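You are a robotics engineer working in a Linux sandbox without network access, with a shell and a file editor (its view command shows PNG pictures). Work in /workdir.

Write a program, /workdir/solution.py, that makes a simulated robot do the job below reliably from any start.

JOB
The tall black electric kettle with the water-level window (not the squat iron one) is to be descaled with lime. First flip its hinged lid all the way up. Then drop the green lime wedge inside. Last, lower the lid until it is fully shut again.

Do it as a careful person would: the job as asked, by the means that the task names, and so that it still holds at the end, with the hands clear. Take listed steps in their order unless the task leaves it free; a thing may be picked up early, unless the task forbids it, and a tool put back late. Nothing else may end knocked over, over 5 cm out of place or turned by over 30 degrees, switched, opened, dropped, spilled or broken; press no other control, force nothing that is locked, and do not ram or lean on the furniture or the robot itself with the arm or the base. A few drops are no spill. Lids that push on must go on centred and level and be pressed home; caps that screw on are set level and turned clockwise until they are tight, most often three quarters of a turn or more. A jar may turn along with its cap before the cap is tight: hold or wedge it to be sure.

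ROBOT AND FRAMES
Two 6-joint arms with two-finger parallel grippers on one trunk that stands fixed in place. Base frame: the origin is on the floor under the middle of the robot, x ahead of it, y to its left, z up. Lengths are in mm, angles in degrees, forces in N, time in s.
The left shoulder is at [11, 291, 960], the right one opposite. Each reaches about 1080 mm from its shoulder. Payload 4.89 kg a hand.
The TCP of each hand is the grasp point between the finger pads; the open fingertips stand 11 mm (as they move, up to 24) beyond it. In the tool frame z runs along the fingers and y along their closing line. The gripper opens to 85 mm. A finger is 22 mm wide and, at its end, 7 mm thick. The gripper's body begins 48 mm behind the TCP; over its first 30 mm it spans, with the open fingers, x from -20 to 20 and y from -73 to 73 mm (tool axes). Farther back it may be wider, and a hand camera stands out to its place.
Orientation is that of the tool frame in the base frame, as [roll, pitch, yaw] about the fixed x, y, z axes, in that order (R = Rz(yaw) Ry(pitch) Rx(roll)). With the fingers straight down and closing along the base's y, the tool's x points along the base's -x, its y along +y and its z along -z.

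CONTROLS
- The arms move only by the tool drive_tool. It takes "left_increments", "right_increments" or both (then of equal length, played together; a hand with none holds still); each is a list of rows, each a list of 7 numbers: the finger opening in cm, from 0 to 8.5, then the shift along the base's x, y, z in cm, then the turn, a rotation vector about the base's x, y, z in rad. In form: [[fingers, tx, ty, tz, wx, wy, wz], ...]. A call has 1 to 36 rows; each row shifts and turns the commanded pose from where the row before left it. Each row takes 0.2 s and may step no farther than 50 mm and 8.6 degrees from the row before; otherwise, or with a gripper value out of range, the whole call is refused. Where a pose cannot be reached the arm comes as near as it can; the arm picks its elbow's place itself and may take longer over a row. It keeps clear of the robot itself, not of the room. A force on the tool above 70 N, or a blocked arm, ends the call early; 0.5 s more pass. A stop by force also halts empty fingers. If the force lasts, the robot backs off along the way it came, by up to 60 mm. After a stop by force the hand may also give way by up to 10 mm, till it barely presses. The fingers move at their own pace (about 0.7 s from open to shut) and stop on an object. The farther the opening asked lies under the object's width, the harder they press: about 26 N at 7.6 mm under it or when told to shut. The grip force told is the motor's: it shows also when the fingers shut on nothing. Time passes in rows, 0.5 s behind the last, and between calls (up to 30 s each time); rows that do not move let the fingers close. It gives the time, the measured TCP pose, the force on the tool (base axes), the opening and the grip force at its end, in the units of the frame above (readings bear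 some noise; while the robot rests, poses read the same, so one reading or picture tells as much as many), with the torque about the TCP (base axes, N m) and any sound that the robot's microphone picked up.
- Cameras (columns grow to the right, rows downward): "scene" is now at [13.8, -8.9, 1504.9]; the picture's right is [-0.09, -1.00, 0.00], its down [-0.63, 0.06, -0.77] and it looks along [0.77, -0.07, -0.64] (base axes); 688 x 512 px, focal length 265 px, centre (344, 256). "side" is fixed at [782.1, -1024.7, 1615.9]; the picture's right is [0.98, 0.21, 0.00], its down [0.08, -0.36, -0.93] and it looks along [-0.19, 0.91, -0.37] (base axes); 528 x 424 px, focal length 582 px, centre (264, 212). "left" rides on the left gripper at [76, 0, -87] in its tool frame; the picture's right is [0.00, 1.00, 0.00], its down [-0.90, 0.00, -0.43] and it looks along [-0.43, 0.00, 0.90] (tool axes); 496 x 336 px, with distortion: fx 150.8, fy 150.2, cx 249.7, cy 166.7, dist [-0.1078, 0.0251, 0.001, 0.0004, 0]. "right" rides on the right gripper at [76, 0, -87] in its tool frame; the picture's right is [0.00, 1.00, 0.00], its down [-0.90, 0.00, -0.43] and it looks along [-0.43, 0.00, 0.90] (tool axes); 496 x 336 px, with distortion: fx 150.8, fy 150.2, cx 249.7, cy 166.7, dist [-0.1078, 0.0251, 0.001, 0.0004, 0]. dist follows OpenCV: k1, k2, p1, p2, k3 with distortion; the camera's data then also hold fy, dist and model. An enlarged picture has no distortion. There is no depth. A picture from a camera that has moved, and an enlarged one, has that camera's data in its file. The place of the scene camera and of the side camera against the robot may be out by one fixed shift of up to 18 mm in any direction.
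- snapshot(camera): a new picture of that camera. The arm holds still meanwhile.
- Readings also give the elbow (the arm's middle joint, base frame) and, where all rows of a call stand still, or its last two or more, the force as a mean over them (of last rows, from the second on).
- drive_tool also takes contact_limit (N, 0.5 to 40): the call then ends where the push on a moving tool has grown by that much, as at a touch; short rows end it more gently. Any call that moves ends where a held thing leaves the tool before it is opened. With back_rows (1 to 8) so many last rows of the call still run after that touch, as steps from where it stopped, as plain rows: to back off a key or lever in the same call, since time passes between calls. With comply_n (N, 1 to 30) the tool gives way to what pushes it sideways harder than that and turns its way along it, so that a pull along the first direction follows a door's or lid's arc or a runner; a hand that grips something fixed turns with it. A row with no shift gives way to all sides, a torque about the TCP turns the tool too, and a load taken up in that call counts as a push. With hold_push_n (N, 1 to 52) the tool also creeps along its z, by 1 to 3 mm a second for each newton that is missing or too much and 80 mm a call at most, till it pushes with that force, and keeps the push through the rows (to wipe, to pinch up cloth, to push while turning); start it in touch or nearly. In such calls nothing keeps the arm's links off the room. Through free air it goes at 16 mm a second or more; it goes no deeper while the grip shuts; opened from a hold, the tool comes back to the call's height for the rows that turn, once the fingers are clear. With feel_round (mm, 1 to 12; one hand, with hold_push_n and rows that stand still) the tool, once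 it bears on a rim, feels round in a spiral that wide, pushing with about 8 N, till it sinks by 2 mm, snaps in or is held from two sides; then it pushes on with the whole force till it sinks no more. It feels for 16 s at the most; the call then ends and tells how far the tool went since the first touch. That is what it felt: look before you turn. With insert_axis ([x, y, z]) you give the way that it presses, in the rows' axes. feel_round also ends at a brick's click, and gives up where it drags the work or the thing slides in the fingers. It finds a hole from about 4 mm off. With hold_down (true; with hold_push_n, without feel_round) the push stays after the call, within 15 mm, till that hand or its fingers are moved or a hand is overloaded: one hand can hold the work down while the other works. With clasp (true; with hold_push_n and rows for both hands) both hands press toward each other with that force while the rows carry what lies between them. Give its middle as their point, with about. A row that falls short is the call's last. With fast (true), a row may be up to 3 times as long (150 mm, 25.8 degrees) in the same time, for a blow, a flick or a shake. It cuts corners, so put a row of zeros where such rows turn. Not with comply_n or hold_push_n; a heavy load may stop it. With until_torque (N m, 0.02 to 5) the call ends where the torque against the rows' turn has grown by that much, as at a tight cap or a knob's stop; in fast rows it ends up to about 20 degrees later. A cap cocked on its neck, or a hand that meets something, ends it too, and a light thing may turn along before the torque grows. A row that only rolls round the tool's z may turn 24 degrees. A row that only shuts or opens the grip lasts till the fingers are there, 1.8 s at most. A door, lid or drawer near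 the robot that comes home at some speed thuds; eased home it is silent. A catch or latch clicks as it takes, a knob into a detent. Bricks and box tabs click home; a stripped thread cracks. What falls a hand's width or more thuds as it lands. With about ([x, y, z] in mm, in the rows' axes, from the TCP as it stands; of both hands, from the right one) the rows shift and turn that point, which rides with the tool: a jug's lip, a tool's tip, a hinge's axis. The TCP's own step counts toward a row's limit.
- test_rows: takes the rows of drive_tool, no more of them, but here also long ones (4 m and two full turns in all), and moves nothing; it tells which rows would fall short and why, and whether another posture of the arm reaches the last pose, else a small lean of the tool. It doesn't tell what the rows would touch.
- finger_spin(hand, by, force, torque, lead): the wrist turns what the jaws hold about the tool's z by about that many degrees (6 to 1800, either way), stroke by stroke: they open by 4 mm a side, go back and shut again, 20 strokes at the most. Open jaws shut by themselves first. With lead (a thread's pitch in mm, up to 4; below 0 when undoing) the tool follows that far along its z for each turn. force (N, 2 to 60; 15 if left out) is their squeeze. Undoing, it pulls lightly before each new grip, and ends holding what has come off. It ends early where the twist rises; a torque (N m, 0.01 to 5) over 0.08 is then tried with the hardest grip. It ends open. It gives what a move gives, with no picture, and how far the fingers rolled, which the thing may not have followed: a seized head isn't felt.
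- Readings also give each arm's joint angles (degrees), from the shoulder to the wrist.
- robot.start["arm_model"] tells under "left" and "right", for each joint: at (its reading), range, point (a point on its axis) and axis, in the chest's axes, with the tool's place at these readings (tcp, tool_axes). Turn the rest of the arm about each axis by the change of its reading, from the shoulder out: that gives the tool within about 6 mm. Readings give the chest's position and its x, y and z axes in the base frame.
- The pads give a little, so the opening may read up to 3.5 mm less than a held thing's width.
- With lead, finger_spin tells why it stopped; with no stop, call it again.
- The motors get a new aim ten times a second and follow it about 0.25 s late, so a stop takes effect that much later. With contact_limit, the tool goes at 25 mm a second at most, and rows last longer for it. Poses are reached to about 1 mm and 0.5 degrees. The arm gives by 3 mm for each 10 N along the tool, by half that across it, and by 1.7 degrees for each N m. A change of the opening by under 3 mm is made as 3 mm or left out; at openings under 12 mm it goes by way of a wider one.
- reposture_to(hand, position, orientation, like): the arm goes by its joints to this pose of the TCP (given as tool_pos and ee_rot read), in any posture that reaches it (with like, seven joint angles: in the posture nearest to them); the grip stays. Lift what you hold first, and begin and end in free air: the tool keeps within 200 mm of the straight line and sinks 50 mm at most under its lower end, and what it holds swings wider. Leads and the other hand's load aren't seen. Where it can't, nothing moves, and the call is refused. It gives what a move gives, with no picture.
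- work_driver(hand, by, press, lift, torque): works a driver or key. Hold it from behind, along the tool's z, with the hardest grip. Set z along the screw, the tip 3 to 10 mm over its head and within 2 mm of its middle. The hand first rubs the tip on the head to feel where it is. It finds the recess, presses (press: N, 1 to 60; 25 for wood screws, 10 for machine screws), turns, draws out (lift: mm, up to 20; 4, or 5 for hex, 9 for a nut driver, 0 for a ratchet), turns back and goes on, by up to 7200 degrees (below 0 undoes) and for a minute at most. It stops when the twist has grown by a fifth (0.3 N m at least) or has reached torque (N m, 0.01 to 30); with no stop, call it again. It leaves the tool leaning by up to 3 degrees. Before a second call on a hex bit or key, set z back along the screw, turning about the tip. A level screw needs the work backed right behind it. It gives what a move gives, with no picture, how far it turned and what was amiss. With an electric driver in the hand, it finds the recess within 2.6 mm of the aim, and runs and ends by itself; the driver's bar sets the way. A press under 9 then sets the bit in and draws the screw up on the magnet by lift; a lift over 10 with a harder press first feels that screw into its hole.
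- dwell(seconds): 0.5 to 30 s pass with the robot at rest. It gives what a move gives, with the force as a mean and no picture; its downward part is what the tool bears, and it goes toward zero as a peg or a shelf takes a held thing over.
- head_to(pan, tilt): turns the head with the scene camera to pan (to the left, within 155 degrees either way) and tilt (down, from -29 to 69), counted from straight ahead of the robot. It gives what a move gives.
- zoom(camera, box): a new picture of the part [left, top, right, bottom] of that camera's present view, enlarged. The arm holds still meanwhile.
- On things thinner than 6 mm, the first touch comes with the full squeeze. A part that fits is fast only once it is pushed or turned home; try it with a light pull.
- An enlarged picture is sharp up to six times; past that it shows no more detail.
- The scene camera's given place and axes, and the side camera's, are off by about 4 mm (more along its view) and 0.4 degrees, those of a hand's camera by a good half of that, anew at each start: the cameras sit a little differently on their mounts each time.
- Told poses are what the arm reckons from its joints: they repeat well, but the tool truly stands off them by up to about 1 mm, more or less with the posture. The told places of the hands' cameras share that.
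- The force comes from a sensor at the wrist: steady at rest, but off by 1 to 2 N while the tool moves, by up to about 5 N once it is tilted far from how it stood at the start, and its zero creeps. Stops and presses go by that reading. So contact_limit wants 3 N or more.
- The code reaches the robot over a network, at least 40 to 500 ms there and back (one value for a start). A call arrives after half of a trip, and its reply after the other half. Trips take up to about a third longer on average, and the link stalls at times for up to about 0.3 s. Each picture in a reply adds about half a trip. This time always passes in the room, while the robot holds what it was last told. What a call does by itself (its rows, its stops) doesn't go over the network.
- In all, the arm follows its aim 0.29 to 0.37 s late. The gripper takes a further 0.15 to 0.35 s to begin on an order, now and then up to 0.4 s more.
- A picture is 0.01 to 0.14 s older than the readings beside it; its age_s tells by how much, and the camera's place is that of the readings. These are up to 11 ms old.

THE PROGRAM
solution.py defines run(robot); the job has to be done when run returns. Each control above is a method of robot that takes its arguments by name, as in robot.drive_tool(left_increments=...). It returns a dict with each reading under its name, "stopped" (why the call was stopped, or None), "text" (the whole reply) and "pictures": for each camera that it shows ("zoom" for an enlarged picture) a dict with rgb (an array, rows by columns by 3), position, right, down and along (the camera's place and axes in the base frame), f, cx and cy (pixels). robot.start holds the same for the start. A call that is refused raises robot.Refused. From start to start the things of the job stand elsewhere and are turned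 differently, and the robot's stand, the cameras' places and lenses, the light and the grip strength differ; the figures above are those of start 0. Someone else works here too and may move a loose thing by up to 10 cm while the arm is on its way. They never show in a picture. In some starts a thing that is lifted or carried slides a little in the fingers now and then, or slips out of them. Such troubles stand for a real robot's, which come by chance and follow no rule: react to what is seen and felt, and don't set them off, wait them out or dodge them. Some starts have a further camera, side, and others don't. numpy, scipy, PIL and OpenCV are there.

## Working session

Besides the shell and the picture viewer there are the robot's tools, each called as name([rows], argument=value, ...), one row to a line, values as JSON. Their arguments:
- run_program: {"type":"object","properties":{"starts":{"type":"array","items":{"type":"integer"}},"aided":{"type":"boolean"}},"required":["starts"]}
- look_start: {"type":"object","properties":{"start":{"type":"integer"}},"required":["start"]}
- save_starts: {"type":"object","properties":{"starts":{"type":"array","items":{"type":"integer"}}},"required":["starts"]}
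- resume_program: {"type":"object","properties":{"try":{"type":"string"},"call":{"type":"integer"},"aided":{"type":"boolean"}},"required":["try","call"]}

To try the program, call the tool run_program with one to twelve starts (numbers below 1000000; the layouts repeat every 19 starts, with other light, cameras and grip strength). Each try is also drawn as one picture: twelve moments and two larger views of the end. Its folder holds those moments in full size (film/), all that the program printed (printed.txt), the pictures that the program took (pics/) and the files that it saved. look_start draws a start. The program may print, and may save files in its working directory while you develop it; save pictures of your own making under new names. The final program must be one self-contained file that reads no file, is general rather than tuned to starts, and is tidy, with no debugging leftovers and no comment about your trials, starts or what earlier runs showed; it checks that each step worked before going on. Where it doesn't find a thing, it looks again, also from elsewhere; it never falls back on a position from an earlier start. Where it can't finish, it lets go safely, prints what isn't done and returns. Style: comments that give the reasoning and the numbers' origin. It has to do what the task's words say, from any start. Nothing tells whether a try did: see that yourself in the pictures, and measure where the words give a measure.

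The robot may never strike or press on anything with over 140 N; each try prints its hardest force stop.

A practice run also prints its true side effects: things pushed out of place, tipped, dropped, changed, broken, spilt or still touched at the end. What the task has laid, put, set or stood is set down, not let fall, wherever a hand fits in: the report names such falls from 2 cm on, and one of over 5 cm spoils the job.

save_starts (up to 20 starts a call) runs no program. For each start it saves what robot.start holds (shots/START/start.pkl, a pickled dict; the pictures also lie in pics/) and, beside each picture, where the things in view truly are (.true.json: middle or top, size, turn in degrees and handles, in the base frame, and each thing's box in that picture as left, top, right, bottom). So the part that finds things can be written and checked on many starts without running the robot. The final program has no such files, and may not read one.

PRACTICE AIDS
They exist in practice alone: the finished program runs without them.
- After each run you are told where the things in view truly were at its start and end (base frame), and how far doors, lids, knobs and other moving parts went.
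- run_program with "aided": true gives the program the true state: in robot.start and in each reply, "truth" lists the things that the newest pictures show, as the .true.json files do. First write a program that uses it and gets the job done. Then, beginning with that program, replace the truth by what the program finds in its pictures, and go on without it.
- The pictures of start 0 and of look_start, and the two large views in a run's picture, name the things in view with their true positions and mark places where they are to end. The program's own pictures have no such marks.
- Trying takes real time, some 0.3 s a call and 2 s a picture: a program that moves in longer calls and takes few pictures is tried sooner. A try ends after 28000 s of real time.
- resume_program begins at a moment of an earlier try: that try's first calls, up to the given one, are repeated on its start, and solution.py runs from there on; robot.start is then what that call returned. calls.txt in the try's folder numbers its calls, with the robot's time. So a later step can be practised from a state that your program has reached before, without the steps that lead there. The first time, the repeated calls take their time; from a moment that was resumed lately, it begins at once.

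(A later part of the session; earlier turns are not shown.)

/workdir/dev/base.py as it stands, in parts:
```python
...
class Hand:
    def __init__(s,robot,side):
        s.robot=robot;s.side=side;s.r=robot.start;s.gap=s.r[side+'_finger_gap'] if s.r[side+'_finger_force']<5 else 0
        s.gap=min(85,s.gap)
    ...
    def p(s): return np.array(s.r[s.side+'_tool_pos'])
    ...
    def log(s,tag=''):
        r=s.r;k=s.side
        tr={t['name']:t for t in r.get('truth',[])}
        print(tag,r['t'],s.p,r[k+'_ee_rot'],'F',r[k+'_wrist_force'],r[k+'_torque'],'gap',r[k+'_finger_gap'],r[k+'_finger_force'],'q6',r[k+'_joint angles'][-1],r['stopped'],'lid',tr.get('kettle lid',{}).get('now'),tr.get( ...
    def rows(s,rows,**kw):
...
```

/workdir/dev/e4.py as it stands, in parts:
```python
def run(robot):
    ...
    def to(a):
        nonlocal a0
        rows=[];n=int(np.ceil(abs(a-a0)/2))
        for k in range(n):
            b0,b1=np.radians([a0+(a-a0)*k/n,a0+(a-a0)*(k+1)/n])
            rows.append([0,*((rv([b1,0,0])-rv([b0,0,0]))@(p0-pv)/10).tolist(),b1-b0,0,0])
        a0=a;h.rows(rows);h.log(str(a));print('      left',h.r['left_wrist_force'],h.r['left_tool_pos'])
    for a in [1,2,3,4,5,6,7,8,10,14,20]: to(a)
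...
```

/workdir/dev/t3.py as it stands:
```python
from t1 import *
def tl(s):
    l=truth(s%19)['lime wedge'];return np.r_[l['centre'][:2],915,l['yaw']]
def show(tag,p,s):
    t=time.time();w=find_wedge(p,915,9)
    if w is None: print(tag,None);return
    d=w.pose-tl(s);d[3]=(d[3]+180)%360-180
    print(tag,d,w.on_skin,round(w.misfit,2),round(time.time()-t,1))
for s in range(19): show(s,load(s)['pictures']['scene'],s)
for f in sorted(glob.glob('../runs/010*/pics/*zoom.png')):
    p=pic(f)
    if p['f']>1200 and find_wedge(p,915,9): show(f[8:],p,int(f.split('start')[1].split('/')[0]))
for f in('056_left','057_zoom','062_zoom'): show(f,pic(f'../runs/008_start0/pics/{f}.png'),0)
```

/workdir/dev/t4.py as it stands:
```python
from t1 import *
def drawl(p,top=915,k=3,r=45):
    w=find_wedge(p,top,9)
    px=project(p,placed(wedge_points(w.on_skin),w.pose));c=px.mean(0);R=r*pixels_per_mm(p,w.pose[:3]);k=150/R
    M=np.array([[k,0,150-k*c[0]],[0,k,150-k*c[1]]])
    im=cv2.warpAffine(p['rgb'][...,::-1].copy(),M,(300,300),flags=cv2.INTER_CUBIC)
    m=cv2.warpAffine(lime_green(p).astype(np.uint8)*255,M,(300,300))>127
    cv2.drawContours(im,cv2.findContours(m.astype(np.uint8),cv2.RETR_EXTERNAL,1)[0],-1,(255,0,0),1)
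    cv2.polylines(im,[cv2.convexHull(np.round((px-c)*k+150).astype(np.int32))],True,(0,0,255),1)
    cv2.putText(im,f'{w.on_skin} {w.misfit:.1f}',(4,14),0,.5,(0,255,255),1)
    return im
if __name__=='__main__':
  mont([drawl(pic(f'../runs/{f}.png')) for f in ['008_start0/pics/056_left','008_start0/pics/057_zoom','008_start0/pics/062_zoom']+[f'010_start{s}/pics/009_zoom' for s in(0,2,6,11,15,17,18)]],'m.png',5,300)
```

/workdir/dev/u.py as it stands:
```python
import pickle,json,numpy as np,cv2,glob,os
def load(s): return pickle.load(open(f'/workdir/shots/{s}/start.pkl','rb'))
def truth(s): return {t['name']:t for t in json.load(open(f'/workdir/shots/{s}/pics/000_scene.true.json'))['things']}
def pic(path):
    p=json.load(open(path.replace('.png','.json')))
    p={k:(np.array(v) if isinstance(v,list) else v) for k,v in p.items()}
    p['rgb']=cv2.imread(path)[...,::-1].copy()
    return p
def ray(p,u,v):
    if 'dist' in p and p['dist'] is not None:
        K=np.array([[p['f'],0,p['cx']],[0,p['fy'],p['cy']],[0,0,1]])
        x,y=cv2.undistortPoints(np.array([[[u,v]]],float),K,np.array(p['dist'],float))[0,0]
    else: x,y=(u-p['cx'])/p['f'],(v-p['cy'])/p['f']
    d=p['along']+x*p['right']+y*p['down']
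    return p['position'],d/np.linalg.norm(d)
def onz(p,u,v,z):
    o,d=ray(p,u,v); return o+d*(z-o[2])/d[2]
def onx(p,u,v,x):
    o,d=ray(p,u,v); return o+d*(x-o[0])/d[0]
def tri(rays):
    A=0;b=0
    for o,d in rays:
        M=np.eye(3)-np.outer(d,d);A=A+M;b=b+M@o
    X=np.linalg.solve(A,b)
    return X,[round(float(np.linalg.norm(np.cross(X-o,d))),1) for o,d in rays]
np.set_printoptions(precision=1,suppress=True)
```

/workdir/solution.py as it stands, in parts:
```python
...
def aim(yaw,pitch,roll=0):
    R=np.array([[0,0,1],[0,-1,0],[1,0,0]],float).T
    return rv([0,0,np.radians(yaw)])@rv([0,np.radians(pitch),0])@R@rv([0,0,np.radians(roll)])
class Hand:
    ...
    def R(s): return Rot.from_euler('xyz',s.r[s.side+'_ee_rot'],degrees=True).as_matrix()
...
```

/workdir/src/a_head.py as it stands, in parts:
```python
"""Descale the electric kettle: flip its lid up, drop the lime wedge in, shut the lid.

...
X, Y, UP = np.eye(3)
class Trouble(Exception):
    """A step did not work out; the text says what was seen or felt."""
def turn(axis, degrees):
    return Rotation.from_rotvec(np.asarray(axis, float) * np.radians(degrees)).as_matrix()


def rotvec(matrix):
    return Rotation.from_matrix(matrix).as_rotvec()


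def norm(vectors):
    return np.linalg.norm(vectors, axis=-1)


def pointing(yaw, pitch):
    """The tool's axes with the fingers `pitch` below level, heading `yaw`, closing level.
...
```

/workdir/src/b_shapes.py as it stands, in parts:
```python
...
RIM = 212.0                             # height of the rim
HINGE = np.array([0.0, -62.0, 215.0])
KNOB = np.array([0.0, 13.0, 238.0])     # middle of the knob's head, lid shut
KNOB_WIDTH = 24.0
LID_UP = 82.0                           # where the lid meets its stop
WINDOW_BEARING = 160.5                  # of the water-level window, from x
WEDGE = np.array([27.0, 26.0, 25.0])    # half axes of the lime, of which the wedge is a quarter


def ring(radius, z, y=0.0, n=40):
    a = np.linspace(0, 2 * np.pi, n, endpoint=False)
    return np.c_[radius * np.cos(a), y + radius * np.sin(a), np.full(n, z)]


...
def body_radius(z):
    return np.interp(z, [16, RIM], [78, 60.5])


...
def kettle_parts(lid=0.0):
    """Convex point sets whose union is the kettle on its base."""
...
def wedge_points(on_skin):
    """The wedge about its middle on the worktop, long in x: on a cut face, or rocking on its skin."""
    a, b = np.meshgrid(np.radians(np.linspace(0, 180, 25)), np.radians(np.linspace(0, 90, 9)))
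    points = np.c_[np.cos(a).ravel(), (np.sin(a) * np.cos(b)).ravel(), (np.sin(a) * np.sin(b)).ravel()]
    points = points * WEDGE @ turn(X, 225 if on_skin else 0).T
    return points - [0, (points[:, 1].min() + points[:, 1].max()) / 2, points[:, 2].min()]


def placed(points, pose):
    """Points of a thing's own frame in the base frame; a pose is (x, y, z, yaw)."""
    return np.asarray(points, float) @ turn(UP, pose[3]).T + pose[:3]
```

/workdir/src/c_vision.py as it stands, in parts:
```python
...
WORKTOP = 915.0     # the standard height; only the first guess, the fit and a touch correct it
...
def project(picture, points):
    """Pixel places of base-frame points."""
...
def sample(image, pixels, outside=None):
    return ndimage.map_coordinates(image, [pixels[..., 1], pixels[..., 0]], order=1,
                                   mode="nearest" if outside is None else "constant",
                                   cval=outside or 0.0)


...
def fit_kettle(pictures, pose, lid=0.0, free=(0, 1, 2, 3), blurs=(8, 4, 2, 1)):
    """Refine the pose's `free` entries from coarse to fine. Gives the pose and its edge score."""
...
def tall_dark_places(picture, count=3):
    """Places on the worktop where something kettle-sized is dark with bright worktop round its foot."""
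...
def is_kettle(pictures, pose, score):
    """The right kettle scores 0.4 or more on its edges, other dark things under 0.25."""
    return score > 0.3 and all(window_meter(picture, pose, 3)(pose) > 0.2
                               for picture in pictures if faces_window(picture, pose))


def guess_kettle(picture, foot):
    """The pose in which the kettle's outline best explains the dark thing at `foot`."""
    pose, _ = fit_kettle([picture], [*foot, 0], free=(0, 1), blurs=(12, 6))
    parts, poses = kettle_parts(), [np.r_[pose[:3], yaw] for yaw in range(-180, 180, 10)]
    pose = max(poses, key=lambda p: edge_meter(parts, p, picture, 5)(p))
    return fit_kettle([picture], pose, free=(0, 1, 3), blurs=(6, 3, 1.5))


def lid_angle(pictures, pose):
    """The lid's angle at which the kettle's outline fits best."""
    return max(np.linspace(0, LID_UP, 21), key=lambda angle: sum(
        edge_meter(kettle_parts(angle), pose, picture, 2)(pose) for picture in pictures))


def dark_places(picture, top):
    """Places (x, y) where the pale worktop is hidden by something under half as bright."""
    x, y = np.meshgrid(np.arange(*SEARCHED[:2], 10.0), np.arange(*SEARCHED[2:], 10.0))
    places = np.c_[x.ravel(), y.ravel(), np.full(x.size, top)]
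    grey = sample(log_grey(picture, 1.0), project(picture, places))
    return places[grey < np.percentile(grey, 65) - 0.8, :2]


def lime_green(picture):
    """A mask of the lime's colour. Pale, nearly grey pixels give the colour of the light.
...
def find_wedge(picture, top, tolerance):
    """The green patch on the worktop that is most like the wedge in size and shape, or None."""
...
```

View /workdir/dev/m.png

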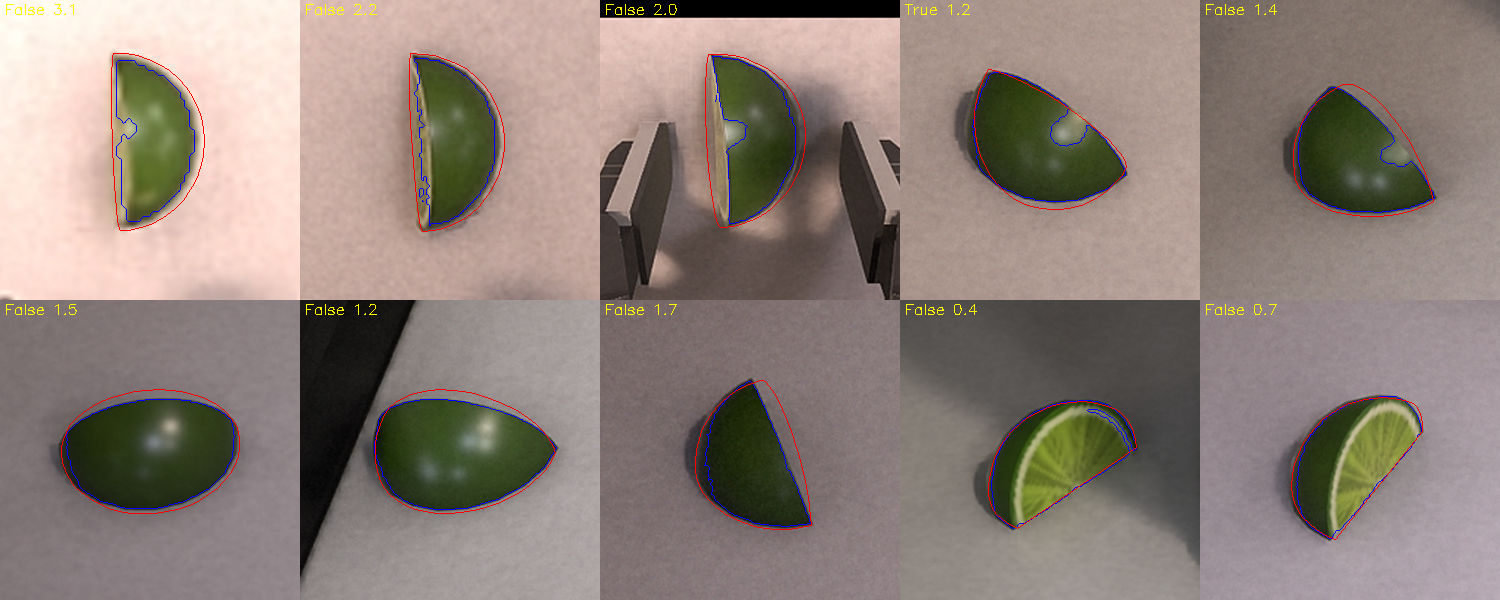

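```bash
cd /workdir; python3 - <<'E'
s=open('src/b_shapes.py').read()
s=s.replace('''WEDGE = np.array([27.0, 26.0, 25.0])    # half axes of the lime, of which the wedge is a quarter
''','''LIME = np.array([27.0, 26.0, 26.0])     # half axes of the whole fruit
SECTOR = 72.0                           # the wedge is a fifth of it
''')
s=s.replace("np.linspace(0, 90, 9)","np.linspace(0, SECTOR, 9)").replace("points * WEDGE @ turn(X, 225 if on_skin else 0).T","points * LIME @ turn(X, 270 - SECTOR / 2 if on_skin else 0).T")
open('src/b_shapes.py','w').write(s)
E
cd dev; python3 t3.py | tail -24; python3 t4.py
```

```text
10 [ 12.7   3.9   0.  175.6] False 3.99 0.1
11 [ 16.8  12.3   0.  172.9] False 1.88 0.1
12 [ 18.   15.2   0.  173.3] False 2.52 0.1
13 [   6.4    9.9    0.  -177.1] False 3.12 0.1
14 [ 11.5 -14.1   0.  164.4] False 3.32 0.1
15 [ 18.2  -3.6   0.  172.9] False 5.78 0.1
16 [  6.4  -4.4   0.  171.5] False 2.88 0.1
17 [  26.3   -1.     0.  -173.8] False 1.68 0.1
18 [  21.9   -5.3    0.  -175.8] False 2.81 0.1
010_start0/pics/009_zoom.png [ 19.6   1.3   0.  177.1] False 0.63 0.1
010_start11/pics/009_zoom.png [ 15.4  11.3   0.  179.3] False 0.62 0.1
010_start13/pics/009_zoom.png [   2.7    7.9    0.  -179.6] False 0.8 0.1
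010_start15/pics/009_zoom.png [ 17.2  -9.6   0.  176.7] False 0.43 0.1
010_start17/pics/007_zoom.png [  23.7   -1.4    0.  -177.1] False 0.53 0.1
010_start17/pics/009_zoom.png [  23.    -1.8    0.  -178.9] False 0.33 0.1
010_start18/pics/009_zoom.png [  20.1   -6.8    0.  -179.6] False 0.56 0.1
010_start2/pics/007_zoom.png [  7.   -2.6   0.  -25.4] False 4.45 0.1
010_start2/pics/009_zoom.png [  5.9  10.9   0.  177.4] False 0.51 0.1
010_start3/pics/009_zoom.png [ 12.6   8.6   0.  179.6] False 0.7 0.1
010_start6/pics/009_zoom.png [ 14.9   6.4   0.  178.6] False 0.83 0.1
010_start9/pics/009_zoom.png [  13.8   -0.1    0.  -179.5] False 0.44 0.1
056_left [  -1.     1.8    0.  -179.8] False 2.79 0.1
057_zoom [  -1.1    1.7    0.  -178.5] False 1.83 0.0
062_zoom [  -0.7    1.5    0.  -179.6] False 1.09 0.0
```

```bash
cd /workdir; cat > src/d_room.py <<'E'
# ------------------------------------------------------------------------------------------ room
Pose = collections.namedtuple("Pose", "position axes")


def shifted(pose, by):
    return Pose(pose.position + by, pose.axes)


class Kettle:
    """Where the kettle is, and hand poses laid out for a spout that points to the robot's left.

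    With the spout to the right they are mirrored, so that -x is always the robot's side.
    """

    def __init__(self, pose, lid=0.0):
        self.pose, self.lid = np.array(pose, float), lid
        self.side = 1 if np.cos(np.radians(pose[3])) > 0 else -1

    @property
    def top(self):
        """The worktop's height."""
        return self.pose[2]

    def at(self, point):
        return placed(np.multiply(point, [self.side, 1, 1]), self.pose)

    def hand(self, point, heading, pitch, grip=(0, 0, 0)):
        """The pose that brings the tool's point `grip` to the kettle's `point`."""
        axes = pointing(self.pose[3] + (heading if self.side > 0 else 180 - heading), pitch)
        return Pose(self.at(point) - axes @ grip, axes)

    def swung(self, pose, angle, twist=None):
        """A pose carried about the hinge by `angle`; its axes turn by `twist`, if that is given."""
        axis, hinge = turn(UP, self.pose[3]) @ X, self.at(HINGE)
        return Pose(hinge + turn(axis, angle) @ (pose.position - hinge),
                    turn(axis, angle if twist is None else twist) @ pose.axes)

    def bearing(self, position):
        """The angle above level at which a place lies from the hinge."""
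        _, y, z = (position - self.at(HINGE)) @ turn(UP, self.pose[3])
        return np.degrees(np.arctan2(z, y))


class Room:
    """What the arms must keep clear of: the kettle, the wall cupboard, and other things nearby."""

    def __init__(self, kettle, clutter):
        # The kettle stands at the back of the worktop, under wall cupboards. Triangulated, their
        # underside is 478 above the worktop and their door knobs reach 75 before the kettle's axis.
        self.cupboard = np.array([kettle.pose[0] - 75, kettle.top + 475])
        self.clutter = cKDTree(np.vstack([clutter, kettle.pose[:2]]))
        self.update(kettle)

    def update(self, kettle):
        wall = [ring(body_radius(z), z) for z in np.arange(20, RIM, 10)]
        self.kettle = cKDTree(placed(np.vstack(kettle_parts(kettle.lid) + wall), kettle.pose))
        self.top = kettle.top

    def clearance(self, balls):
        """The least gap between these balls (x, y, z, radius) and the kettle or the cupboard."""
        cupboard = norm(np.maximum(self.cupboard - balls[:, [0, 2]], 0))
        return np.min(np.minimum(cupboard, self.kettle.query(balls[:, :3])[0]) - balls[:, 3])

    def crowding(self, balls):
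        """How far the balls reach over the clutter. Its height is unknown; jars stand up to 200."""
        low = balls[balls[:, 2] - balls[:, 3] < self.top + 200]
        return np.max(low[:, 3] + 10 - self.clutter.query(low[:, :2])[0], initial=0)


# ------------------------------------------------------------------------------------------ arms
JOINTS = [0, 1, 3, 4, 5, 6]         # the third of the seven readings is no joint
ELBOW_UP = [15, 20, 75, 110, 90, 0]  # the posture that every pose is solved from, so that none flips
ROW_STEP, ROW_TURN = 40.0, 8.0      # a row may go 50 mm and 8.6 degrees
TOUCH = 4.0                         # the force reading wanders by up to 2 N while the tool moves
MARGIN = 20.0                       # kept from things on the way, where both ends have as much


def fingertip(gap):
    """How far the fingertips stand beyond the TCP; they swing forward as they close."""
    return np.interp(gap, [0, 20, 50, 85], [24, 23.7, 20.9, 11])


def hand_balls(gap):
    """The hand as balls (x, y, z, radius) in the tool frame: fingers, knuckles, body, camera."""
    finger = [(gap / 2 + 4, fingertip(gap) - 12, 12), (gap / 2 + 12, -20, 15),
              (38 + gap / 7, -58, 22), (42, -85, 24)]
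    return np.array([[0, side * y, z, r] for y, z, r in finger for side in (-1, 1)]
                    + [[0, 0, z, 40] for z in (-100, -135, -170, -205)]
                    + [[80, 0, -99, 23], [50, 0, -105, 16], [-44, 0, -102, 25], [0, 0, -242, 55]])


class Body:
    """The robot with its latest readings and the sounds heard so far."""

    def __init__(self, robot):
        self.robot, self.readings, self.sounds = robot, robot.start, []
        self.room = None
        self.left, self.right = self.arms = Arm(self, "left"), Arm(self, "right")

    def note(self, reply):
        self.readings = reply
        self.sounds += [line for line in reply["text"].splitlines() if line.startswith("heard")]
        return reply["stopped"]

    def heard(self, sound):
        return any(sound in line for line in self.sounds)

    def picture(self, camera):
        return self.robot.snapshot(camera=camera)["pictures"][camera]

    def enlarged(self, picture, camera, points):
        """A new, enlarged picture of the part of `picture` that shows these points."""
        pixels, size = project(picture, points), picture["rgb"].shape[1::-1]
        low, high = np.clip([pixels.min(axis=0) - 8, pixels.max(axis=0) + 8], 0, size)
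        if min(high - low) < 16:
            return picture
        return self.robot.zoom(camera=camera, box=[int(v) for v in (*low, *high)])["pictures"]["zoom"]


class Arm:
    """One arm: its kinematics, checked moves through free air, and moves that feel their way."""

    def __init__(self, body, side):
        self.body, self.side = body, side
        model, chest = body.robot.start["arm_model"][side], np.array(body.readings["chest position"])
        self.zero, self.limits, self.spins, self.pivots = (
            np.array(model[key])[JOINTS] for key in ("at", "range", "axis", "point"))
        self.pivots += chest
        self.tool = Pose(model["tcp"] + chest, np.array(model["tool_axes"]).T)
        self.aim = self.pose    # the commanded pose; under load the arm lags it by about 0.6 mm per N
        self.opening = 85.0     # the commanded gap
        self.way_out = None     # while the hand is at its work: the step back, in the tool frame

    def read(self, name):
        return np.array(self.body.readings[f"{self.side}_{name}"])

    @property
    def pose(self):
        return Pose(self.read("tool_pos"), Rotation.from_euler("xyz", self.read("ee_rot"), True).as_matrix())

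    @property
    def joints(self):
        return self.read("joint angles")[JOINTS]

    @property
    def gap(self):
        return float(self.read("finger_gap"))

    @property
    def force(self):
        return self.read("wrist_force")

    def chain(self, joints):
        """The tool's pose, and a point on and the direction of each joint's axis."""
        turns = Rotation.from_rotvec(self.spins * np.radians(joints - self.zero)[:, None]).as_matrix()
        axes, shift, pivots, spins = np.eye(3), np.zeros(3), [], []
        for pivot, spin, own in zip(self.pivots, self.spins, turns):
            pivots.append(axes @ pivot + shift)
            spins.append(axes @ spin)
            axes = axes @ own
            shift = pivots[-1] - axes @ pivot
        return Pose(axes @ self.tool.position + shift, axes @ self.tool.axes), np.array(pivots), np.array(spins)

    def solve(self, pose):
        """Joint angles for a pose by damped least squares, or None if it is out of easy reach."""
        def off(joints):
            return rotvec(pose.axes @ self.chain(joints)[0].axes.T)
        joints = min((np.r_[ELBOW_UP[:5], roll] for roll in np.arange(-180.0, 180, 45)), key=lambda j: norm(off(j)))
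        for _ in range(60):
            now, pivots, spins = self.chain(joints)
            error = np.r_[pose.position - now.position, 300 * rotvec(pose.axes @ now.axes.T)]   # 300 mm to the radian
            if norm(error) < 0.3:
                joints[5] = (joints[5] + 180) % 360 - 180
                free = np.minimum(joints - self.limits[:, 0], self.limits[:, 1] - joints).min() > 8
                # A straight elbow or wrist is singular: the robot could leave it either way.
                return joints if free and joints[2] > 15 and 12 < joints[4] < 168 else None
            jacobian = np.vstack([np.cross(spins, now.position - pivots).T, 300 * spins.T])
            step = np.linalg.solve(jacobian.T @ jacobian + 100 * np.eye(6), jacobian.T @ error)
            joints += np.degrees(step * min(1, 0.3 / np.abs(step).max()))
        return None

    def balls(self, joints, gap=None):
        """Hand, what it holds, wrist and forearm as balls (x, y, z, radius) in the base frame."""
        pose, pivots, _ = self.chain(joints)
        hand = hand_balls(self.gap if gap is None else gap)
        if self.holds():
            hand = np.vstack([hand, [0, 0, 15, 28]])
        links = np.vstack([np.linspace(pivots[2], pivots[3], 7), pivots[4]])
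        return np.vstack([np.c_[hand[:, :3] @ pose.axes.T + pose.position, hand[:, 3]],
                          np.c_[links, np.full(len(links), 55)]])

    def clearance(self, balls):
        """The least gap between these balls and the room or the other arm."""
        other = next(arm for arm in self.body.arms if arm is not self)
        theirs = other.balls(other.joints)
        gap = np.min(norm(balls[:, None, :3] - theirs[:, :3]) - balls[:, 3:] - theirs[:, 3])
        return min(gap, self.body.room.clearance(balls)) if self.body.room else gap

    def holds(self):
        """Whether the fingers are held apart by something; on nothing they read under 1 mm."""
        return self.opening == 0 and self.gap > 6

    def drive(self, rows, **options):
        """Play rows of (shift, turn); gives the reason if they were cut short."""
        rows = [[self.opening / 10, *(np.asarray(shift) / 10).tolist(), *np.asarray(spin, float).tolist()]
                for shift, spin in rows]
        for first in range(0, len(rows), 36):
            stopped = self.body.note(self.body.robot.drive_tool(
                **{f"{self.side}_increments": rows[first:first + 36]}, **options))
            if stopped:
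                self.aim = self.pose
                return stopped
        return None

    def follow(self, poses, step=ROW_STEP, **options):
        """Lead the commanded pose straight from each of these poses to the next."""
        rows = []
        for pose in poses:
            shift, spin = pose.position - self.aim.position, rotvec(pose.axes @ self.aim.axes.T)
            count = int(max(norm(shift) / step, np.degrees(norm(spin)) / ROW_TURN)) + 1
            rows += [(shift / count, spin / count)] * count
            self.aim = pose
        return self.drive(rows, **options)

    def move(self, *poses, step=ROW_STEP):
        """As follow, where nothing ought to stop the hand."""
        stopped = self.follow(poses, step)
        if stopped:
            raise Trouble(stopped)

    def fingers(self, opening):
        self.opening = opening
        self.drive([(np.zeros(3), np.zeros(3))])

    def route(self, goal, gap=None):
        """Joint angles along a clear way to the goal: direct, or else over the nearest detour."""
        ends = self.joints, self.solve(goal)
        if ends[1] is None:
            raise Trouble(f"the {self.side} hand cannot reach {goal.position.round()}")
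        # Things on the worktop, the stove's grates among them, are passed 40 above it.
        floor = self.body.room.top + 40 if self.body.room else WORKTOP

        def gaps(joints):
            balls = self.balls(joints, gap)
            return np.array([self.clearance(balls), np.min(balls[:, 2] - balls[:, 3]) - floor])
        needed = np.min([gaps(ends[0]), gaps(ends[1]), [MARGIN, 0]], axis=0) - 3
        if gaps(ends[1])[0] < 0:
            raise Trouble(f"no room for the {self.side} hand at {goal.position.round()}")
        bases = [self.chain(joints)[0] for joints in np.linspace(*ends, 3)]
        offsets = sorted(itertools.product((0, -80, -160), (0, 80, -80, 160, -160), (0, 80, 160)), key=norm)
        for offset, base in itertools.product(offsets, bases):
            via = self.solve(shifted(base, offset)) if any(offset) else np.mean(ends, axis=0)
            if via is not None:
                way = np.vstack([np.linspace(a, b, int(np.abs(b - a).max() / 3) + 2)[1:]
                                 for a, b in ((ends[0], via), (via, ends[1]))])
                if all((gaps(joints) >= needed).all() for joints in way):
                    return way
        raise Trouble(f"no clear way for the {self.side} hand to {goal.position.round()}")

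    def travel(self, goal, opening=None):
        """Go to a pose through free air, and set the fingers on the way."""
        way = self.route(goal, max(self.gap, opening or 0))
        self.aim = self.pose
        self.opening = self.opening if opening is None else opening
        self.move(*[self.chain(joints)[0] for joints in way[1:-1:2]], goal)
        if norm(self.pose.position - goal.position) > 8:
            raise Trouble(f"the {self.side} hand fell short of {goal.position.round()}")

    def approach(self, goal, back, beyond=0.0):
        """From about `back` off the goal, go up to `beyond` past it or till the hand touches.

        Gives how far past the goal the hand came to rest.
        """
        forward = -np.asarray(back) / norm(back)
        self.aim, self.way_out = self.pose, goal.axes.T @ back
        self.follow([shifted(goal, back), shifted(goal, beyond * forward)], step=4, contact_limit=TOUCH)
        return (self.pose.position - goal.position) @ forward

    def withdraw(self, opening=None):
        """Take the load off the hand, set its fingers, and go back the way it came in."""
        if self.way_out is None:
            return
        if norm(self.pose.position - self.aim.position) > 2:
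            self.follow([self.pose], step=3)
        if opening is not None:
            self.fingers(opening)
        way_out, self.way_out = self.pose.axes @ self.way_out, None
        self.move(shifted(self.aim, way_out), step=10)


E
cat > src/e_job.py <<'E'
# ------------------------------------------------------------------------------------------- job
SPOUT = np.array([0.0, 70.0, RIM - 1])  # where the spout's lip is pressed, clear of the lid
MOUTH = np.array([0.0, 5.0, RIM - 7])   # where the wedge is let go: in the mouth, off the lid
KNOB_OPENING = 46.0                     # 11 mm to spare on each side of the knob
HARDEST = 45.0                          # a catch takes 40 N at the most


class Job:
    def __init__(self, robot):
        self.body = Body(robot)
        self.kettle = self.lid_hand = self.free_hand = None
        self.head_error = np.zeros(3)   # of the head camera, against the hands' cameras
        self.may_be_inside = False      # the wedge was last seen over the kettle's mouth

    # -- looking
    def park(self, *arms):
        """Hands straight down beside the shoulders, out of the head camera's view of the work."""
        for arm in arms or self.body.arms:
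            side = 1 if arm.side == "left" else -1
            arm.travel(Pose(np.array([350.0, side * 400, WORKTOP + 305]), pointing(0, 90)))

    def head_pictures(self):
        """Pictures of the worktop: straight ahead first, then to either side."""
        for pan in (0, 25, -25):
            self.body.note(self.body.robot.head_to(pan=pan, tilt=38))
            yield self.body.picture("scene")

    def view(self, arm):
        """A pose whose camera, 320 from the kettle's axis, sees all of it below the fingers."""
        heading = 10 if arm is self.lid_hand else -55
        return self.kettle.hand(turn(UP, heading) @ [-205, 0, 300], heading, 30)

    def survey(self, *arms, free=(0, 1)):
        """Fit the kettle to the hands' pictures, and follow it if it stands elsewhere than thought.

        Gives the pictures. Changes under 6 mm are within a single camera's error and are left out,
        unless the height and yaw are sought as well.
        """
        for _ in range(3):
            for arm in arms:
                arm.travel(self.view(arm), opening=None if arm.holds() else 85)
            extent = self.kettle.at(list(itertools.product((-105, 105), (-155, 105), (0, 330))))
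            pictures = [self.body.enlarged(self.body.picture(arm.side), arm.side, extent) for arm in arms]
            starts = [self.kettle.pose + [dx, dy, 0, 0] for dx, dy in sorted(
                itertools.product((0, -60, 60), repeat=2), key=norm)]
            fits = (fit_kettle(pictures, start, self.kettle.lid, free) for start in starts)
            pose = next((pose for pose, score in fits if is_kettle(pictures, pose, score)), None)
            if pose is None:
                raise Trouble("the hands' cameras do not show the kettle")
            moved = norm(pose[:3] - self.kettle.pose[:3])
            if moved > 6 or len(free) == 4:
                self.kettle.pose = pose
                self.body.room.update(self.kettle)
            if moved < 15:
                return pictures
        raise Trouble("the kettle's place does not settle")

    def look_at_lid(self):
        pictures = self.survey(self.lid_hand, self.free_hand)
        self.note_lid(lid_angle(pictures, self.kettle.pose))
        return self.kettle.lid

    def note_lid(self, angle):
        self.kettle.lid = float(np.clip(angle, 0, LID_UP))
        self.body.room.update(self.kettle)

    def find_kettle(self):
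        self.park()
        for picture in self.head_pictures():
            for foot in tall_dark_places(picture):
                extent = foot + np.array(list(itertools.product((-150, 150), (-170, 170), (0, 250))))
                close = self.body.enlarged(picture, "scene", extent)
                pose, score = guess_kettle(close, foot)
                if is_kettle([close], pose, score):
                    return self.take_stock(pose, dark_places(picture, pose[2]))
        raise Trouble("no tall black kettle with a window is in sight")

    def take_stock(self, pose, clutter):
        """Share the work between the hands, and better the head camera's estimate with theirs."""
        self.kettle = Kettle(pose)
        self.free_hand, self.lid_hand = self.body.arms[::self.kettle.side]
        self.body.room = Room(self.kettle, clutter)
        self.survey(self.lid_hand, self.free_hand, free=(0, 1, 2, 3))
        self.head_error = (pose[:3] - self.kettle.pose[:3]) * [1, 1, 0]
        self.body.room = Room(self.kettle, clutter - self.head_error[:2])
        print(f"kettle at {self.kettle.pose.round(1)}")

    def search_wedge(self):
        """The wedge's rough place: from the head, or else from the hands, which see round the kettle."""
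        self.park()
        top = self.kettle.top
        for picture in self.head_pictures():
            wedge = find_wedge(picture, top, 8)
            if wedge:
                close = self.body.enlarged(picture, "scene", wedge.pose[:3] + ring(60, 10))
                wedge = find_wedge(close, top, 4)
            if wedge:
                return wedge._replace(pose=wedge.pose - np.r_[self.head_error, 0])
        for arm in (self.free_hand, self.lid_hand):
            arm.travel(self.view(arm), opening=85)
            wedge = find_wedge(self.body.picture(arm.side), top, 5)
            self.park(arm)
            if wedge:
                return wedge
        return None

    # -- the lid
    def hold_kettle(self):
        """Set the lower edge of the shut fingertips on the spout. The touch also gives the height."""
        arm, back = self.free_hand, 25 * UP
        goal = self.kettle.hand(SPOUT, -72, 35, grip=[11, 0, fingertip(0)])
        arm.travel(shifted(goal, back), opening=0)
        lower = arm.approach(goal, back, beyond=12)
        if abs(lower) > 9:
            raise Trouble("the spout is not where it was seen")
        self.kettle.pose[2] -= lower
        print(f"spout felt {-lower:+.1f} mm from where it was seen")
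        return arm.force[2]

    def press_kettle(self, unloaded, force):
        """Raise the push on the spout to `force`; the arm is a spring of 2 N per mm at the most."""
        arm = self.free_hand
        for _ in range(4):
            missing = force - (arm.force[2] - unloaded)
            if missing < 3:
                return
            arm.move(shifted(arm.aim, -min(missing / 2, 8) * UP), step=2)
        raise Trouble("the kettle gives way under the hand")

    def take_knob(self):
        """Grip the knob from the front. Gives the hand's pose as it would be with the lid shut.

        The fingers slope by 25 degrees: so they clear the dome, and the wrist the cupboard.
        """
        arm, angle = self.lid_hand, self.kettle.lid
        shut = self.kettle.hand(KNOB + 2 * UP, 10, 25, grip=[0, 0, 8])
        goal = self.kettle.swung(shut, angle)
        back = goal.axes @ [0, 0, -65]
        arm.travel(shifted(goal, back), opening=KNOB_OPENING)
        if arm.approach(goal, back) < -4:
            raise Trouble("the hand met something before the knob")
        arm.fingers(0)
        self.check_knob()
        return self.kettle.swung(arm.aim, -angle)

    def check_knob(self):
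        if abs(self.lid_hand.gap - KNOB_WIDTH) > 5:
            raise Trouble(f"the knob is not in the fingers (gap {self.lid_hand.gap:.0f} mm)")

    def swing(self, grip, *angles, twist=None):
        """Lead the knob through these angles. Gives the angle that the hand truly came to."""
        arm = self.lid_hand
        arm.move(*[self.kettle.swung(grip, angle, twist) for angle in angles])
        self.check_knob()
        reached = self.kettle.bearing(arm.pose.position) - self.kettle.bearing(grip.position)
        self.note_lid(reached)
        return reached

    def pull_catch(self, grip, unloaded):
        """Pull a little harder each time, and press the spout as much harder, till the catch yields.

        Till then the arm only bends, and the hand turns at half the rate so as not to roll off.
        """
        free = self.lid_hand.force
        for angle in np.arange(2.0, 31, 2):
            reached = self.swing(grip, angle, twist=angle / 2)
            pull = norm(self.lid_hand.force - free)
            if reached > 5 and angle - reached < 5:
                return angle
            if pull > HARDEST:
                break
            self.press_kettle(unloaded, pull + 8)
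        raise Trouble("the lid's catch does not yield")

    def push_to_stop(self, grip, angle):
        """Swing up to near the stop, then on in small steps till it pushes back with 6 N."""
        arm, near = self.lid_hand, max(angle, LID_UP - 8)
        reached = self.swing(grip, *np.linspace(angle, near, int((near - angle) / 3) + 2)[1:])
        free = arm.force
        for angle in np.arange(near + 2, LID_UP + 20, 2):
            reached = self.swing(grip, angle)
            onward = self.kettle.swung(grip, reached + 1).position - self.kettle.swung(grip, reached).position
            if (free - arm.force) @ onward / norm(onward) > 6 and reached > LID_UP - 5:
                self.note_lid(LID_UP)
                return
        raise Trouble(f"the lid's stop was not felt at {reached:.0f} degrees")

    def open_lid(self):
        if self.kettle.lid > 0 or self.lid_hand.opening != 85:
            self.look_at_lid()
        unloaded = self.hold_kettle()
        self.press_kettle(unloaded, 20)
        grip = self.take_knob()
        self.push_to_stop(grip, self.kettle.lid if self.kettle.lid > 8 else self.pull_catch(grip, unloaded))
        self.let_go()
        if self.look_at_lid() < LID_UP - 10:
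            raise Trouble("the lid did not stay up")
        self.note_lid(LID_UP)

    def shut_lid(self):
        self.look_at_lid()
        arm, grip = self.lid_hand, self.take_knob()
        self.body.sounds.clear()
        self.swing(grip, *np.linspace(self.kettle.lid, 6, int(self.kettle.lid / 3) + 2)[1:])
        free = arm.force[2]
        self.swing(grip, 4, 2, 0)
        # The lid now rests on its catch. Press 2 mm (4 N) at a time till it clicks, and once more.
        for _ in range(20):
            clicked = self.body.heard("click")
            arm.move(shifted(arm.aim, -2 * UP), step=1)
            push = arm.force[2] - free
            if push > (15 if clicked else HARDEST):
                break
        else:
            raise Trouble("the lid does not bear on the kettle")
        print(f"lid pressed with {push:.0f} N, {'a' if self.body.heard('click') else 'no'} click")
        self.note_lid(0)
        self.let_go()
        if self.look_at_lid() > 6:
            raise Trouble("the lid is not shut")

    # -- the wedge
    def wedge_grip(self, wedge, avoid):
        """The best pose and opening for taking the wedge across its width, fingertips on the worktop.

        Upright is best. A lean along the wedge costs the grip little, one across it more.
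        """
        arm, options = self.free_hand, []
        opening = 54.0 if wedge.on_skin else 46.0       # its width and 10 mm on each side
        for flip, along, across in itertools.product((0, 180), (0, -15, 15, -30, 30), (0, -12, 12)):
            axes = turn(UP, wedge.pose[3] + flip) @ turn(X, across) @ pointing(0, 90 + along)
            corners = np.array([[x, y, fingertip(opening)] for x in (-11, 11)
                                for y in (-opening / 2 - 7, opening / 2 + 7)]) @ axes.T
            goal = Pose(wedge.pose[:3] - np.r_[corners[:, :2].mean(axis=0), corners[:, 2].min()], axes)
            ends = [arm.solve(pose) for pose in (goal, shifted(goal, axes @ [0, 0, -HOVER]))]
            if any(joints is None for joints in ends) or any(norm(rotvec(axes @ a.T)) < 0.15 for a in avoid):
                continue
            balls = np.vstack([arm.balls(joints, opening) for joints in np.linspace(*ends, 4)])
            clearance = arm.clearance(balls)
            if clearance > 3:
                cost = (abs(along) + 2.5 * abs(across) + 3 * max(0, MARGIN - clearance)
                        + 0.7 * self.body.room.crowding(balls) + 0.1 * abs(ends[0][5] - arm.joints[5]))
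                options.append((cost, goal))
        if not options:
            raise Trouble("the wedge lies where the hand has no room")
        return min(options, key=lambda option: option[0])[1], opening

    def pick_wedge(self, wedge):
        """Hover, look and correct till the wedge lies between the fingers; then go down and take it."""
        arm, avoid = self.free_hand, []
        for _ in range(8):
            goal, opening = self.wedge_grip(wedge, avoid)
            back = goal.axes @ [0, 0, -HOVER]
            arm.travel(shifted(goal, back), opening)
            before, wedge = wedge, find_wedge(self.body.picture(arm.side), self.kettle.top, 4)
            if wedge is None:
                raise Trouble("the wedge is no longer under the hand")
            turned = (wedge.pose[3] - before.pose[3] + 90) % 180 - 90
            if norm(wedge.pose[:2] - before.pose[:2]) > 3 or abs(turned) > 8:
                continue
            if arm.approach(goal, back, beyond=8) < -5:
                avoid.append(goal.axes)
                arm.withdraw()
                continue
            # The tips come forward as they close; they are to end 1 mm above the worktop.
            arm.move(shifted(arm.aim, (fingertip(20) - fingertip(opening) + 1) * UP))
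            arm.fingers(0)
            if not arm.holds():
                raise Trouble("the fingers closed on nothing")
            arm.withdraw()
            return self.check_wedge()
        raise Trouble("the hand does not get down round the wedge")

    def sees_wedge_in_hand(self):
        arm = self.free_hand
        picture, pose = self.body.picture(arm.side), arm.pose
        between = np.array(list(itertools.product(range(-30, 31, 3), range(-6, 7, 3), [12])))
        pixels = project(picture, between @ pose.axes.T + pose.position)
        return sample(lime_green(picture).astype(float), pixels).mean() > 0.1

    def check_wedge(self):
        if not (self.free_hand.holds() and self.sees_wedge_in_hand()):
            raise Trouble("the wedge is not in the fingers")

    def carry_wedge(self):
        """Low over the worktop to the kettle's foot, where a slip does no harm; then up and in."""
        arm = self.free_hand
        arm.travel(self.kettle.hand([-140, 125, 75], -45, 90))
        self.survey(arm)
        self.check_wedge()
        goal, back = self.kettle.hand(MOUTH, -45, 42, grip=[0, 0, 12]), 60 * UP
        self.may_be_inside = True
        arm.travel(shifted(goal, back))
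        if arm.approach(goal, back) < -10 and arm.holds():
            raise Trouble("the wedge met something over the kettle's mouth")
        arm.withdraw(opening=44)

    def drop_wedge(self):
        """The water hides the wedge: it is inside once it has gone from the hand over the mouth
        and lies nowhere on the worktop."""
        for _ in range(2):
            wedge = self.search_wedge()
            if wedge is None and self.may_be_inside:
                return
            if wedge is None:
                raise Trouble("the wedge is nowhere in sight")
            self.may_be_inside = False
            self.pick_wedge(wedge)
            self.carry_wedge()
        raise Trouble("the wedge did not land in the kettle")

    # -- ending a step
    def let_go(self):
        """Free both hands without a jerk; a wedge that is still held is set down before the kettle."""
        if self.kettle is None:
            return
        self.lid_hand.withdraw(opening=KNOB_OPENING)
        arm = self.free_hand
        arm.withdraw()
        if arm.holds():
            goal, back = self.kettle.hand([-160, 110, 0], -45, 90, grip=[0, 0, fingertip(20)]), HOVER * UP
            arm.travel(shifted(goal, back))
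            arm.approach(goal, back, beyond=8)
            arm.withdraw(opening=54)


def attempt(job, name, step, tries):
    """Try a step; after each setback the hands are freed, and the step looks afresh."""
    for _ in range(tries):
        try:
            step()
            print(f"done: {name}")
            return True
        except (Trouble, job.body.robot.Refused) as trouble:
            print(f"{name}: {trouble}")
        try:
            job.let_go()
        except (Trouble, job.body.robot.Refused) as trouble:
            print(f"letting go: {trouble}")
    return False


def run(robot):
    job = Job(robot)
    steps = [("find the kettle", job.find_kettle, 2), ("flip the lid up", job.open_lid, 4),
             ("drop the wedge in", job.drop_wedge, 8), ("shut the lid", job.shut_lid, 4)]
    while steps and attempt(job, *steps[0]):
        steps.pop(0)
    attempt(job, "clear the hands", job.park, 2)
    if steps:
        print("NOT DONE:", "; ".join(name for name, _, _ in steps))
E
sed -i 's/^HARDEST = 45.0 /HOVER = 70.0                            # the hand looks at the wedge from this far back\nHARDEST = 45.0 /' src/e_job.py
cat > dev/hook.py <<'E'


# dev hook
_run = run
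def run(robot):
    import time
    log = open("log.txt", "w")
    np.set_printoptions(precision=1, suppress=True, linewidth=200)
    def wrap(cls, name, show=False):
        f = getattr(cls, name)
        def g(self, *a, **k):
            if not show: print('>', name, getattr(self, 'side', ''), file=log)
            r = f(self, *a, **k)
            if show: print('  =', name, r if not isinstance(r, tuple) else (r[0].position, r[0].axes[:, 2].round(2).tolist()), file=log)
            log.flush()
            return r
        setattr(cls, name, g)
    for n in "survey search_wedge hold_kettle take_knob pull_catch push_to_stop shut_lid pick_wedge carry_wedge let_go park".split(): wrap(Job, n)
    for n in "look_at_lid swing wedge_grip sees_wedge_in_hand".split(): wrap(Job, n, True)
    wrap(Arm, "approach", True)
    for n in ("fit_kettle", "find_wedge"):
        def mk(f, n):
            def g(*a, **k):
                r = f(*a, **k); print('  ~', n, r, file=log); return r
            return g
        globals()[n] = mk(globals()[n], n)
    d = Arm.drive
    def drive(self, rows, **o):
        r = d(self, rows, **o); R = self.body.readings
        T = {t['name']: t for t in R.get('truth', [])}
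        print('   ', R['t'], self.side[0], len(rows), self.pose.position, 'lag', self.pose.position - self.aim.position, 'F', self.force, 'Fl', R['left_wrist_force'][2], 'gap', self.gap, (r or '')[:60], [l for l in R['text'].splitlines() if l.startswith('heard')], T.get('kettle lid', {}).get('now', ''), T.get('kettle', {}).get('centre', ''), T.get('kettle', {}).get('tilt', ''), file=log)
        return r
    Arm.drive = drive
    _run(robot)
    log.close()
E
cat > build.sh <<'E'
#!/bin/bash
cd /workdir; cat src/a_head.py src/b_shapes.py src/c_vision.py src/d_room.py src/e_job.py > dev/prog.py; cp dev/prog.py solution.py
for f in "$@"; do cat dev/$f.py >> solution.py; done
python3 -c "import ast;ast.parse(open('solution.py').read())"; wc -l solution.py
E
chmod +x build.sh; ./build.sh hook
```

```text
998 solution.py
```

```bash
cd /workdir/dev; cat > sim.py <<'E'
import sys,time
from u import load,truth,np
exec(open('prog.py').read())
class Fake:
    def __init__(s,n): s.start=load(n)
def put(arm,j,gap=None):
    R=dict(arm.body.readings);p=arm.chain(j)[0];k=arm.side
    R[k+'_joint angles']=list(np.insert(j,2,0));R[k+'_tool_pos']=p.position;R[k+'_ee_rot']=Rotation.from_matrix(p.axes).as_euler('xyz',True)
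    if gap is not None:R[k+'_finger_gap']=gap
    arm.body.readings=R
def setup(n):
    T=truth(n);o=np.r_[np.array(T['kettle lid']['pivot'])+[0,62,-215],0]
    job=Job(Fake(n));job.kettle=Kettle(o);job.free_hand,job.lid_hand=job.body.arms
    import glob
    from u import pic
    cl=np.vstack([ring(45,0)[:,:2]+o[:2]+[170,227],[[x,y]+o[:2] for x in range(-350,300,10) for y in range(288,400,10)]])
    job.body.room=Room(job.kettle,cl)
    return job,T
out=[]
def go(arm,goal,gap=None,tag=''):
    t=time.time();w=arm.route(goal,gap);a=arm.joints
    d=np.abs(w[len(w)//2]-(a+w[-1])/2).max()
    put(arm,w[-1],gap);out.append(f"{tag}:{arm.clearance(arm.balls(w[-1])):.0f}"+('*' if d>6 else ''))
def at(arm,goal,tag,gap=None):
    j=arm.solve(goal)
    if j is None: out.append(tag+':UNREACH');return
    put(arm,j,gap);b=arm.balls(j);o=[a for a in arm.body.arms if a is not arm][0];th=o.balls(o.joints)
    cup=np.min(norm(np.maximum(arm.body.room.cupboard-b[:,[0,2]],0))-b[:,3]);oth=np.min(norm(b[:,None,:3]-th[:,:3])-b[:,3:]-th[:,3])
    out.append(f"{tag}[{cup:.0f},{oth:.0f}]")
def park(arm): go(arm,Pose(np.array([350.,400 if arm.side=='left' else -400,1220]),pointing(0,90)),tag='P')
def lime(job,pose,skin=False):
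    l=job.free_hand;K=job.kettle
    g,op=job.wedge_grip(Wedge(pose,skin,0),[]);h=shifted(g,g.axes@[0,0,-HOVER]);go(l,h,op,'hov')
    out.append('lean'+str((turn(UP,pose[3]).T@g.axes[:,2]).round(1)[:2].tolist())+f'q6={l.joints[5]:.0f}')
    l.opening=0;put(l,l.joints,20)
    go(l,K.hand([-140,125,75],-45,90),20,'low');go(l,job.view(l),20,'v')
if __name__=='__main__':
  for n in map(int,sys.argv[1:]):
    out.clear();job,T=setup(n);l,r=job.body.arms;K=job.kettle
    try:
        park(l);park(r);go(r,job.view(r),85,'vr');go(l,job.view(l),85,'vl')
        sp=K.hand(SPOUT,-72,35,grip=[11,0,24]);go(l,shifted(sp,25*UP),0,'sp');at(l,sp,'sp')
        kn=K.hand(KNOB+2*UP,10,25,grip=[0,0,8]);go(r,shifted(kn,kn.axes@[0,0,-65]),46,'kn');at(r,kn,'kn',46)
        for a in (20,50,90): at(r,K.swung(kn,a),str(a),24)
        job.note_lid(82);up=K.swung(kn,82);at(r,shifted(up,up.axes@[0,0,-65]),'out',46);at(l,shifted(sp,25*UP),'')
        go(r,job.view(r),85,'vr');go(l,job.view(l),85,'vl');park(l);park(r)
        w=T['lime wedge'];lime(job,np.r_[w['centre'][:2],915,w['yaw']+180])
        m=K.hand(MOUTH,-45,42,grip=[0,0,12]);go(l,shifted(m,60*UP),20,'m');at(l,m,'m');l.opening=44;at(l,shifted(m,60*UP),'',44);park(l)
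    except Trouble as e: out.append('TROUBLE '+str(e))
    print(n,' '.join(o for o in out if o[0]!='P' or '*' in o))
E
time python3 sim.py 0 1 2 4 9 11 12 17
```

```text
0 vr:163 vl:93 sp:22* sp[47,157] kn:35 kn[124,11] 20[110,46] 50[117,95] 90[132,141] out[137,165] [22,162] vr:129 vl:93* hov:142 lean[-0.0, 0.0]q6=-97 low:55 v:93 m:16 m[61,481] [16,475]
1 vr:163 vl:93 sp:23* sp[48,157] kn:35 kn[124,11] 20[110,46] 50[117,95] 90[133,141] out[137,165] [23,162] vr:129 vl:93* hov:122 lean[-0.0, 0.0]q6=-85 low:55 v:93 m:16 m[61,533] [16,531]
2 vr:163 vl:93 sp:22* sp[47,157] kn:35 kn[124,11] 20[110,46] 50[117,95] 90[132,141] out[137,165] [22,162] vr:129 vl:93* hov:77* lean[0.0, 0.0]q6=49 low:55 v:93 m:16 m[61,481] [16,475]
4 vr:163 vl:93 sp:23* sp[48,157] kn:35 kn[124,11] 20[110,46] 50[117,95] 90[133,141] out[137,165] [23,162] vr:129 vl:93 hov:109 lean[-0.0, 0.0]q6=-88 low:55 v:93 m:16 m[61,460] [16,457]
9 vr:163 vl:93 sp:22* sp[47,157] kn:35 kn[124,11] 20[110,46] 50[117,95] 90[132,141] out[137,165] [22,162] vr:129 vl:93 hov:100 lean[0.0, 0.0]q6=-3 low:55 v:93 m:16 m[61,434] [16,431]
11 vr:163 vl:93 sp:22* sp[47,157] kn:35 kn[124,11] 20[110,46] 50[117,95] 90[133,141] out[137,165] [22,162] vr:129 vl:93 hov:213 lean[-0.0, 0.0]q6=-92 low:55 v:93 m:16 m[61,510] [16,507]
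12 vr:163 vl:93 sp:22* sp[47,157] kn:35 kn[124,11] 20[110,46] 50[117,95] 90[133,141] out[137,165] [22,162] vr:129 vl:93 hov:87* lean[-0.0, 0.0]q6=53 low:55 v:93 m:16 m[61,510] [16,507]
17 vr:163 vl:93 sp:23* sp[48,157] kn:35 kn[124,11] 20[110,46] 50[117,95] 90[133,141] out[137,165] [23,162] vr:129 vl:93 hov:41* lean[0.3, -0.0]q6=-28 low:55 v:93 m:16 m[61,496] [16,493]
real	0m4.061s
user	0m4.186s
sys	0m0.068s
```

```bash
cd /workdir; sed -i 's/grip=\[0, 0, 12\]), 60 \* UP/grip=[0, 0, 12]), 50 * UP/; s/arm, back = self.free_hand, 25 \* UP/arm, back = self.free_hand, 20 * UP/' src/e_job.py; ./build.sh hook
```

```text
998 solution.py
```

run_program(starts=[0], aided=true)

```text
start 0: the program ran to its end; ended at 192 s after 128 calls; force stops 0; side effects: lime wedge broken; picture: runs/011_start0/film.png
truly, at the start (base frame, mm): kettle lid middle [771.0, 14.0, 1130.0], turned to -0.0 degrees (shut 0.0, open 82.0); lime wedge middle [491.0, 24.0, 928.0], turned -126.0 degrees; kettle middle [770.0, -14.0, 1029.0], turned -90.0 degrees
truly, at the end (base frame, mm): kettle lid middle [770.0, 13.0, 1130.0], turned to -0.0 degrees (shut 0.0, open 82.0); lime wedge middle [805.0, 17.0, 954.0], turned 13.0 degrees; kettle middle [771.0, -15.0, 1029.0], turned -87.0 degrees; burner cap middle [569.0, 464.0, 924.0], turned -90.0 degrees; large front burner knob middle [346.0, 390.0, 803.0], turned to 0.0 degrees (shut 0.0, open 170.0)
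truly, parts that move: kettle lid turns from 0 (shut) to 82 (open) degrees: -0 at the start, -0 to 82 on the way, -0 at the end; large front burner knob turns from 0 (shut) to 170 (open) degrees: 0 at the start, 0 to 0 on the way, 0 at the end; kettle switch turns from 0 (shut) to 14 (open) degrees: 0 at the start, 0 to 0 on the way, 0 at the end; cooker wall switch slides from 0 (shut) to 16 (open) mm: 16 at the start, 16 to 16 on the way, 16 at the end; iron kettle handle turns from -105 (shut) to 105 (open) degrees: -0 at the start, -0 to -0 on the way, -0 at the end; pan drawer slides from 0 (shut) to 400 (open) mm: 0 at the start, 0 to 0 on the way, 0 at the end
kettle at [770.   15.5 914.3   2.4]
done: find the kettle
spout felt -1.3 mm from where it was seen
done: flip the lid up
done: drop the wedge in
lid pressed with 17 N, a click
shut the lid: the hands' cameras do not show the kettle
shut the lid: the hands' cameras do not show the kettle
shut the lid: the hands' cameras do not show the kettle
shut the lid: the hands' cameras do not show the kettle
done: clear the hands
NOT DONE: shut the lid
```

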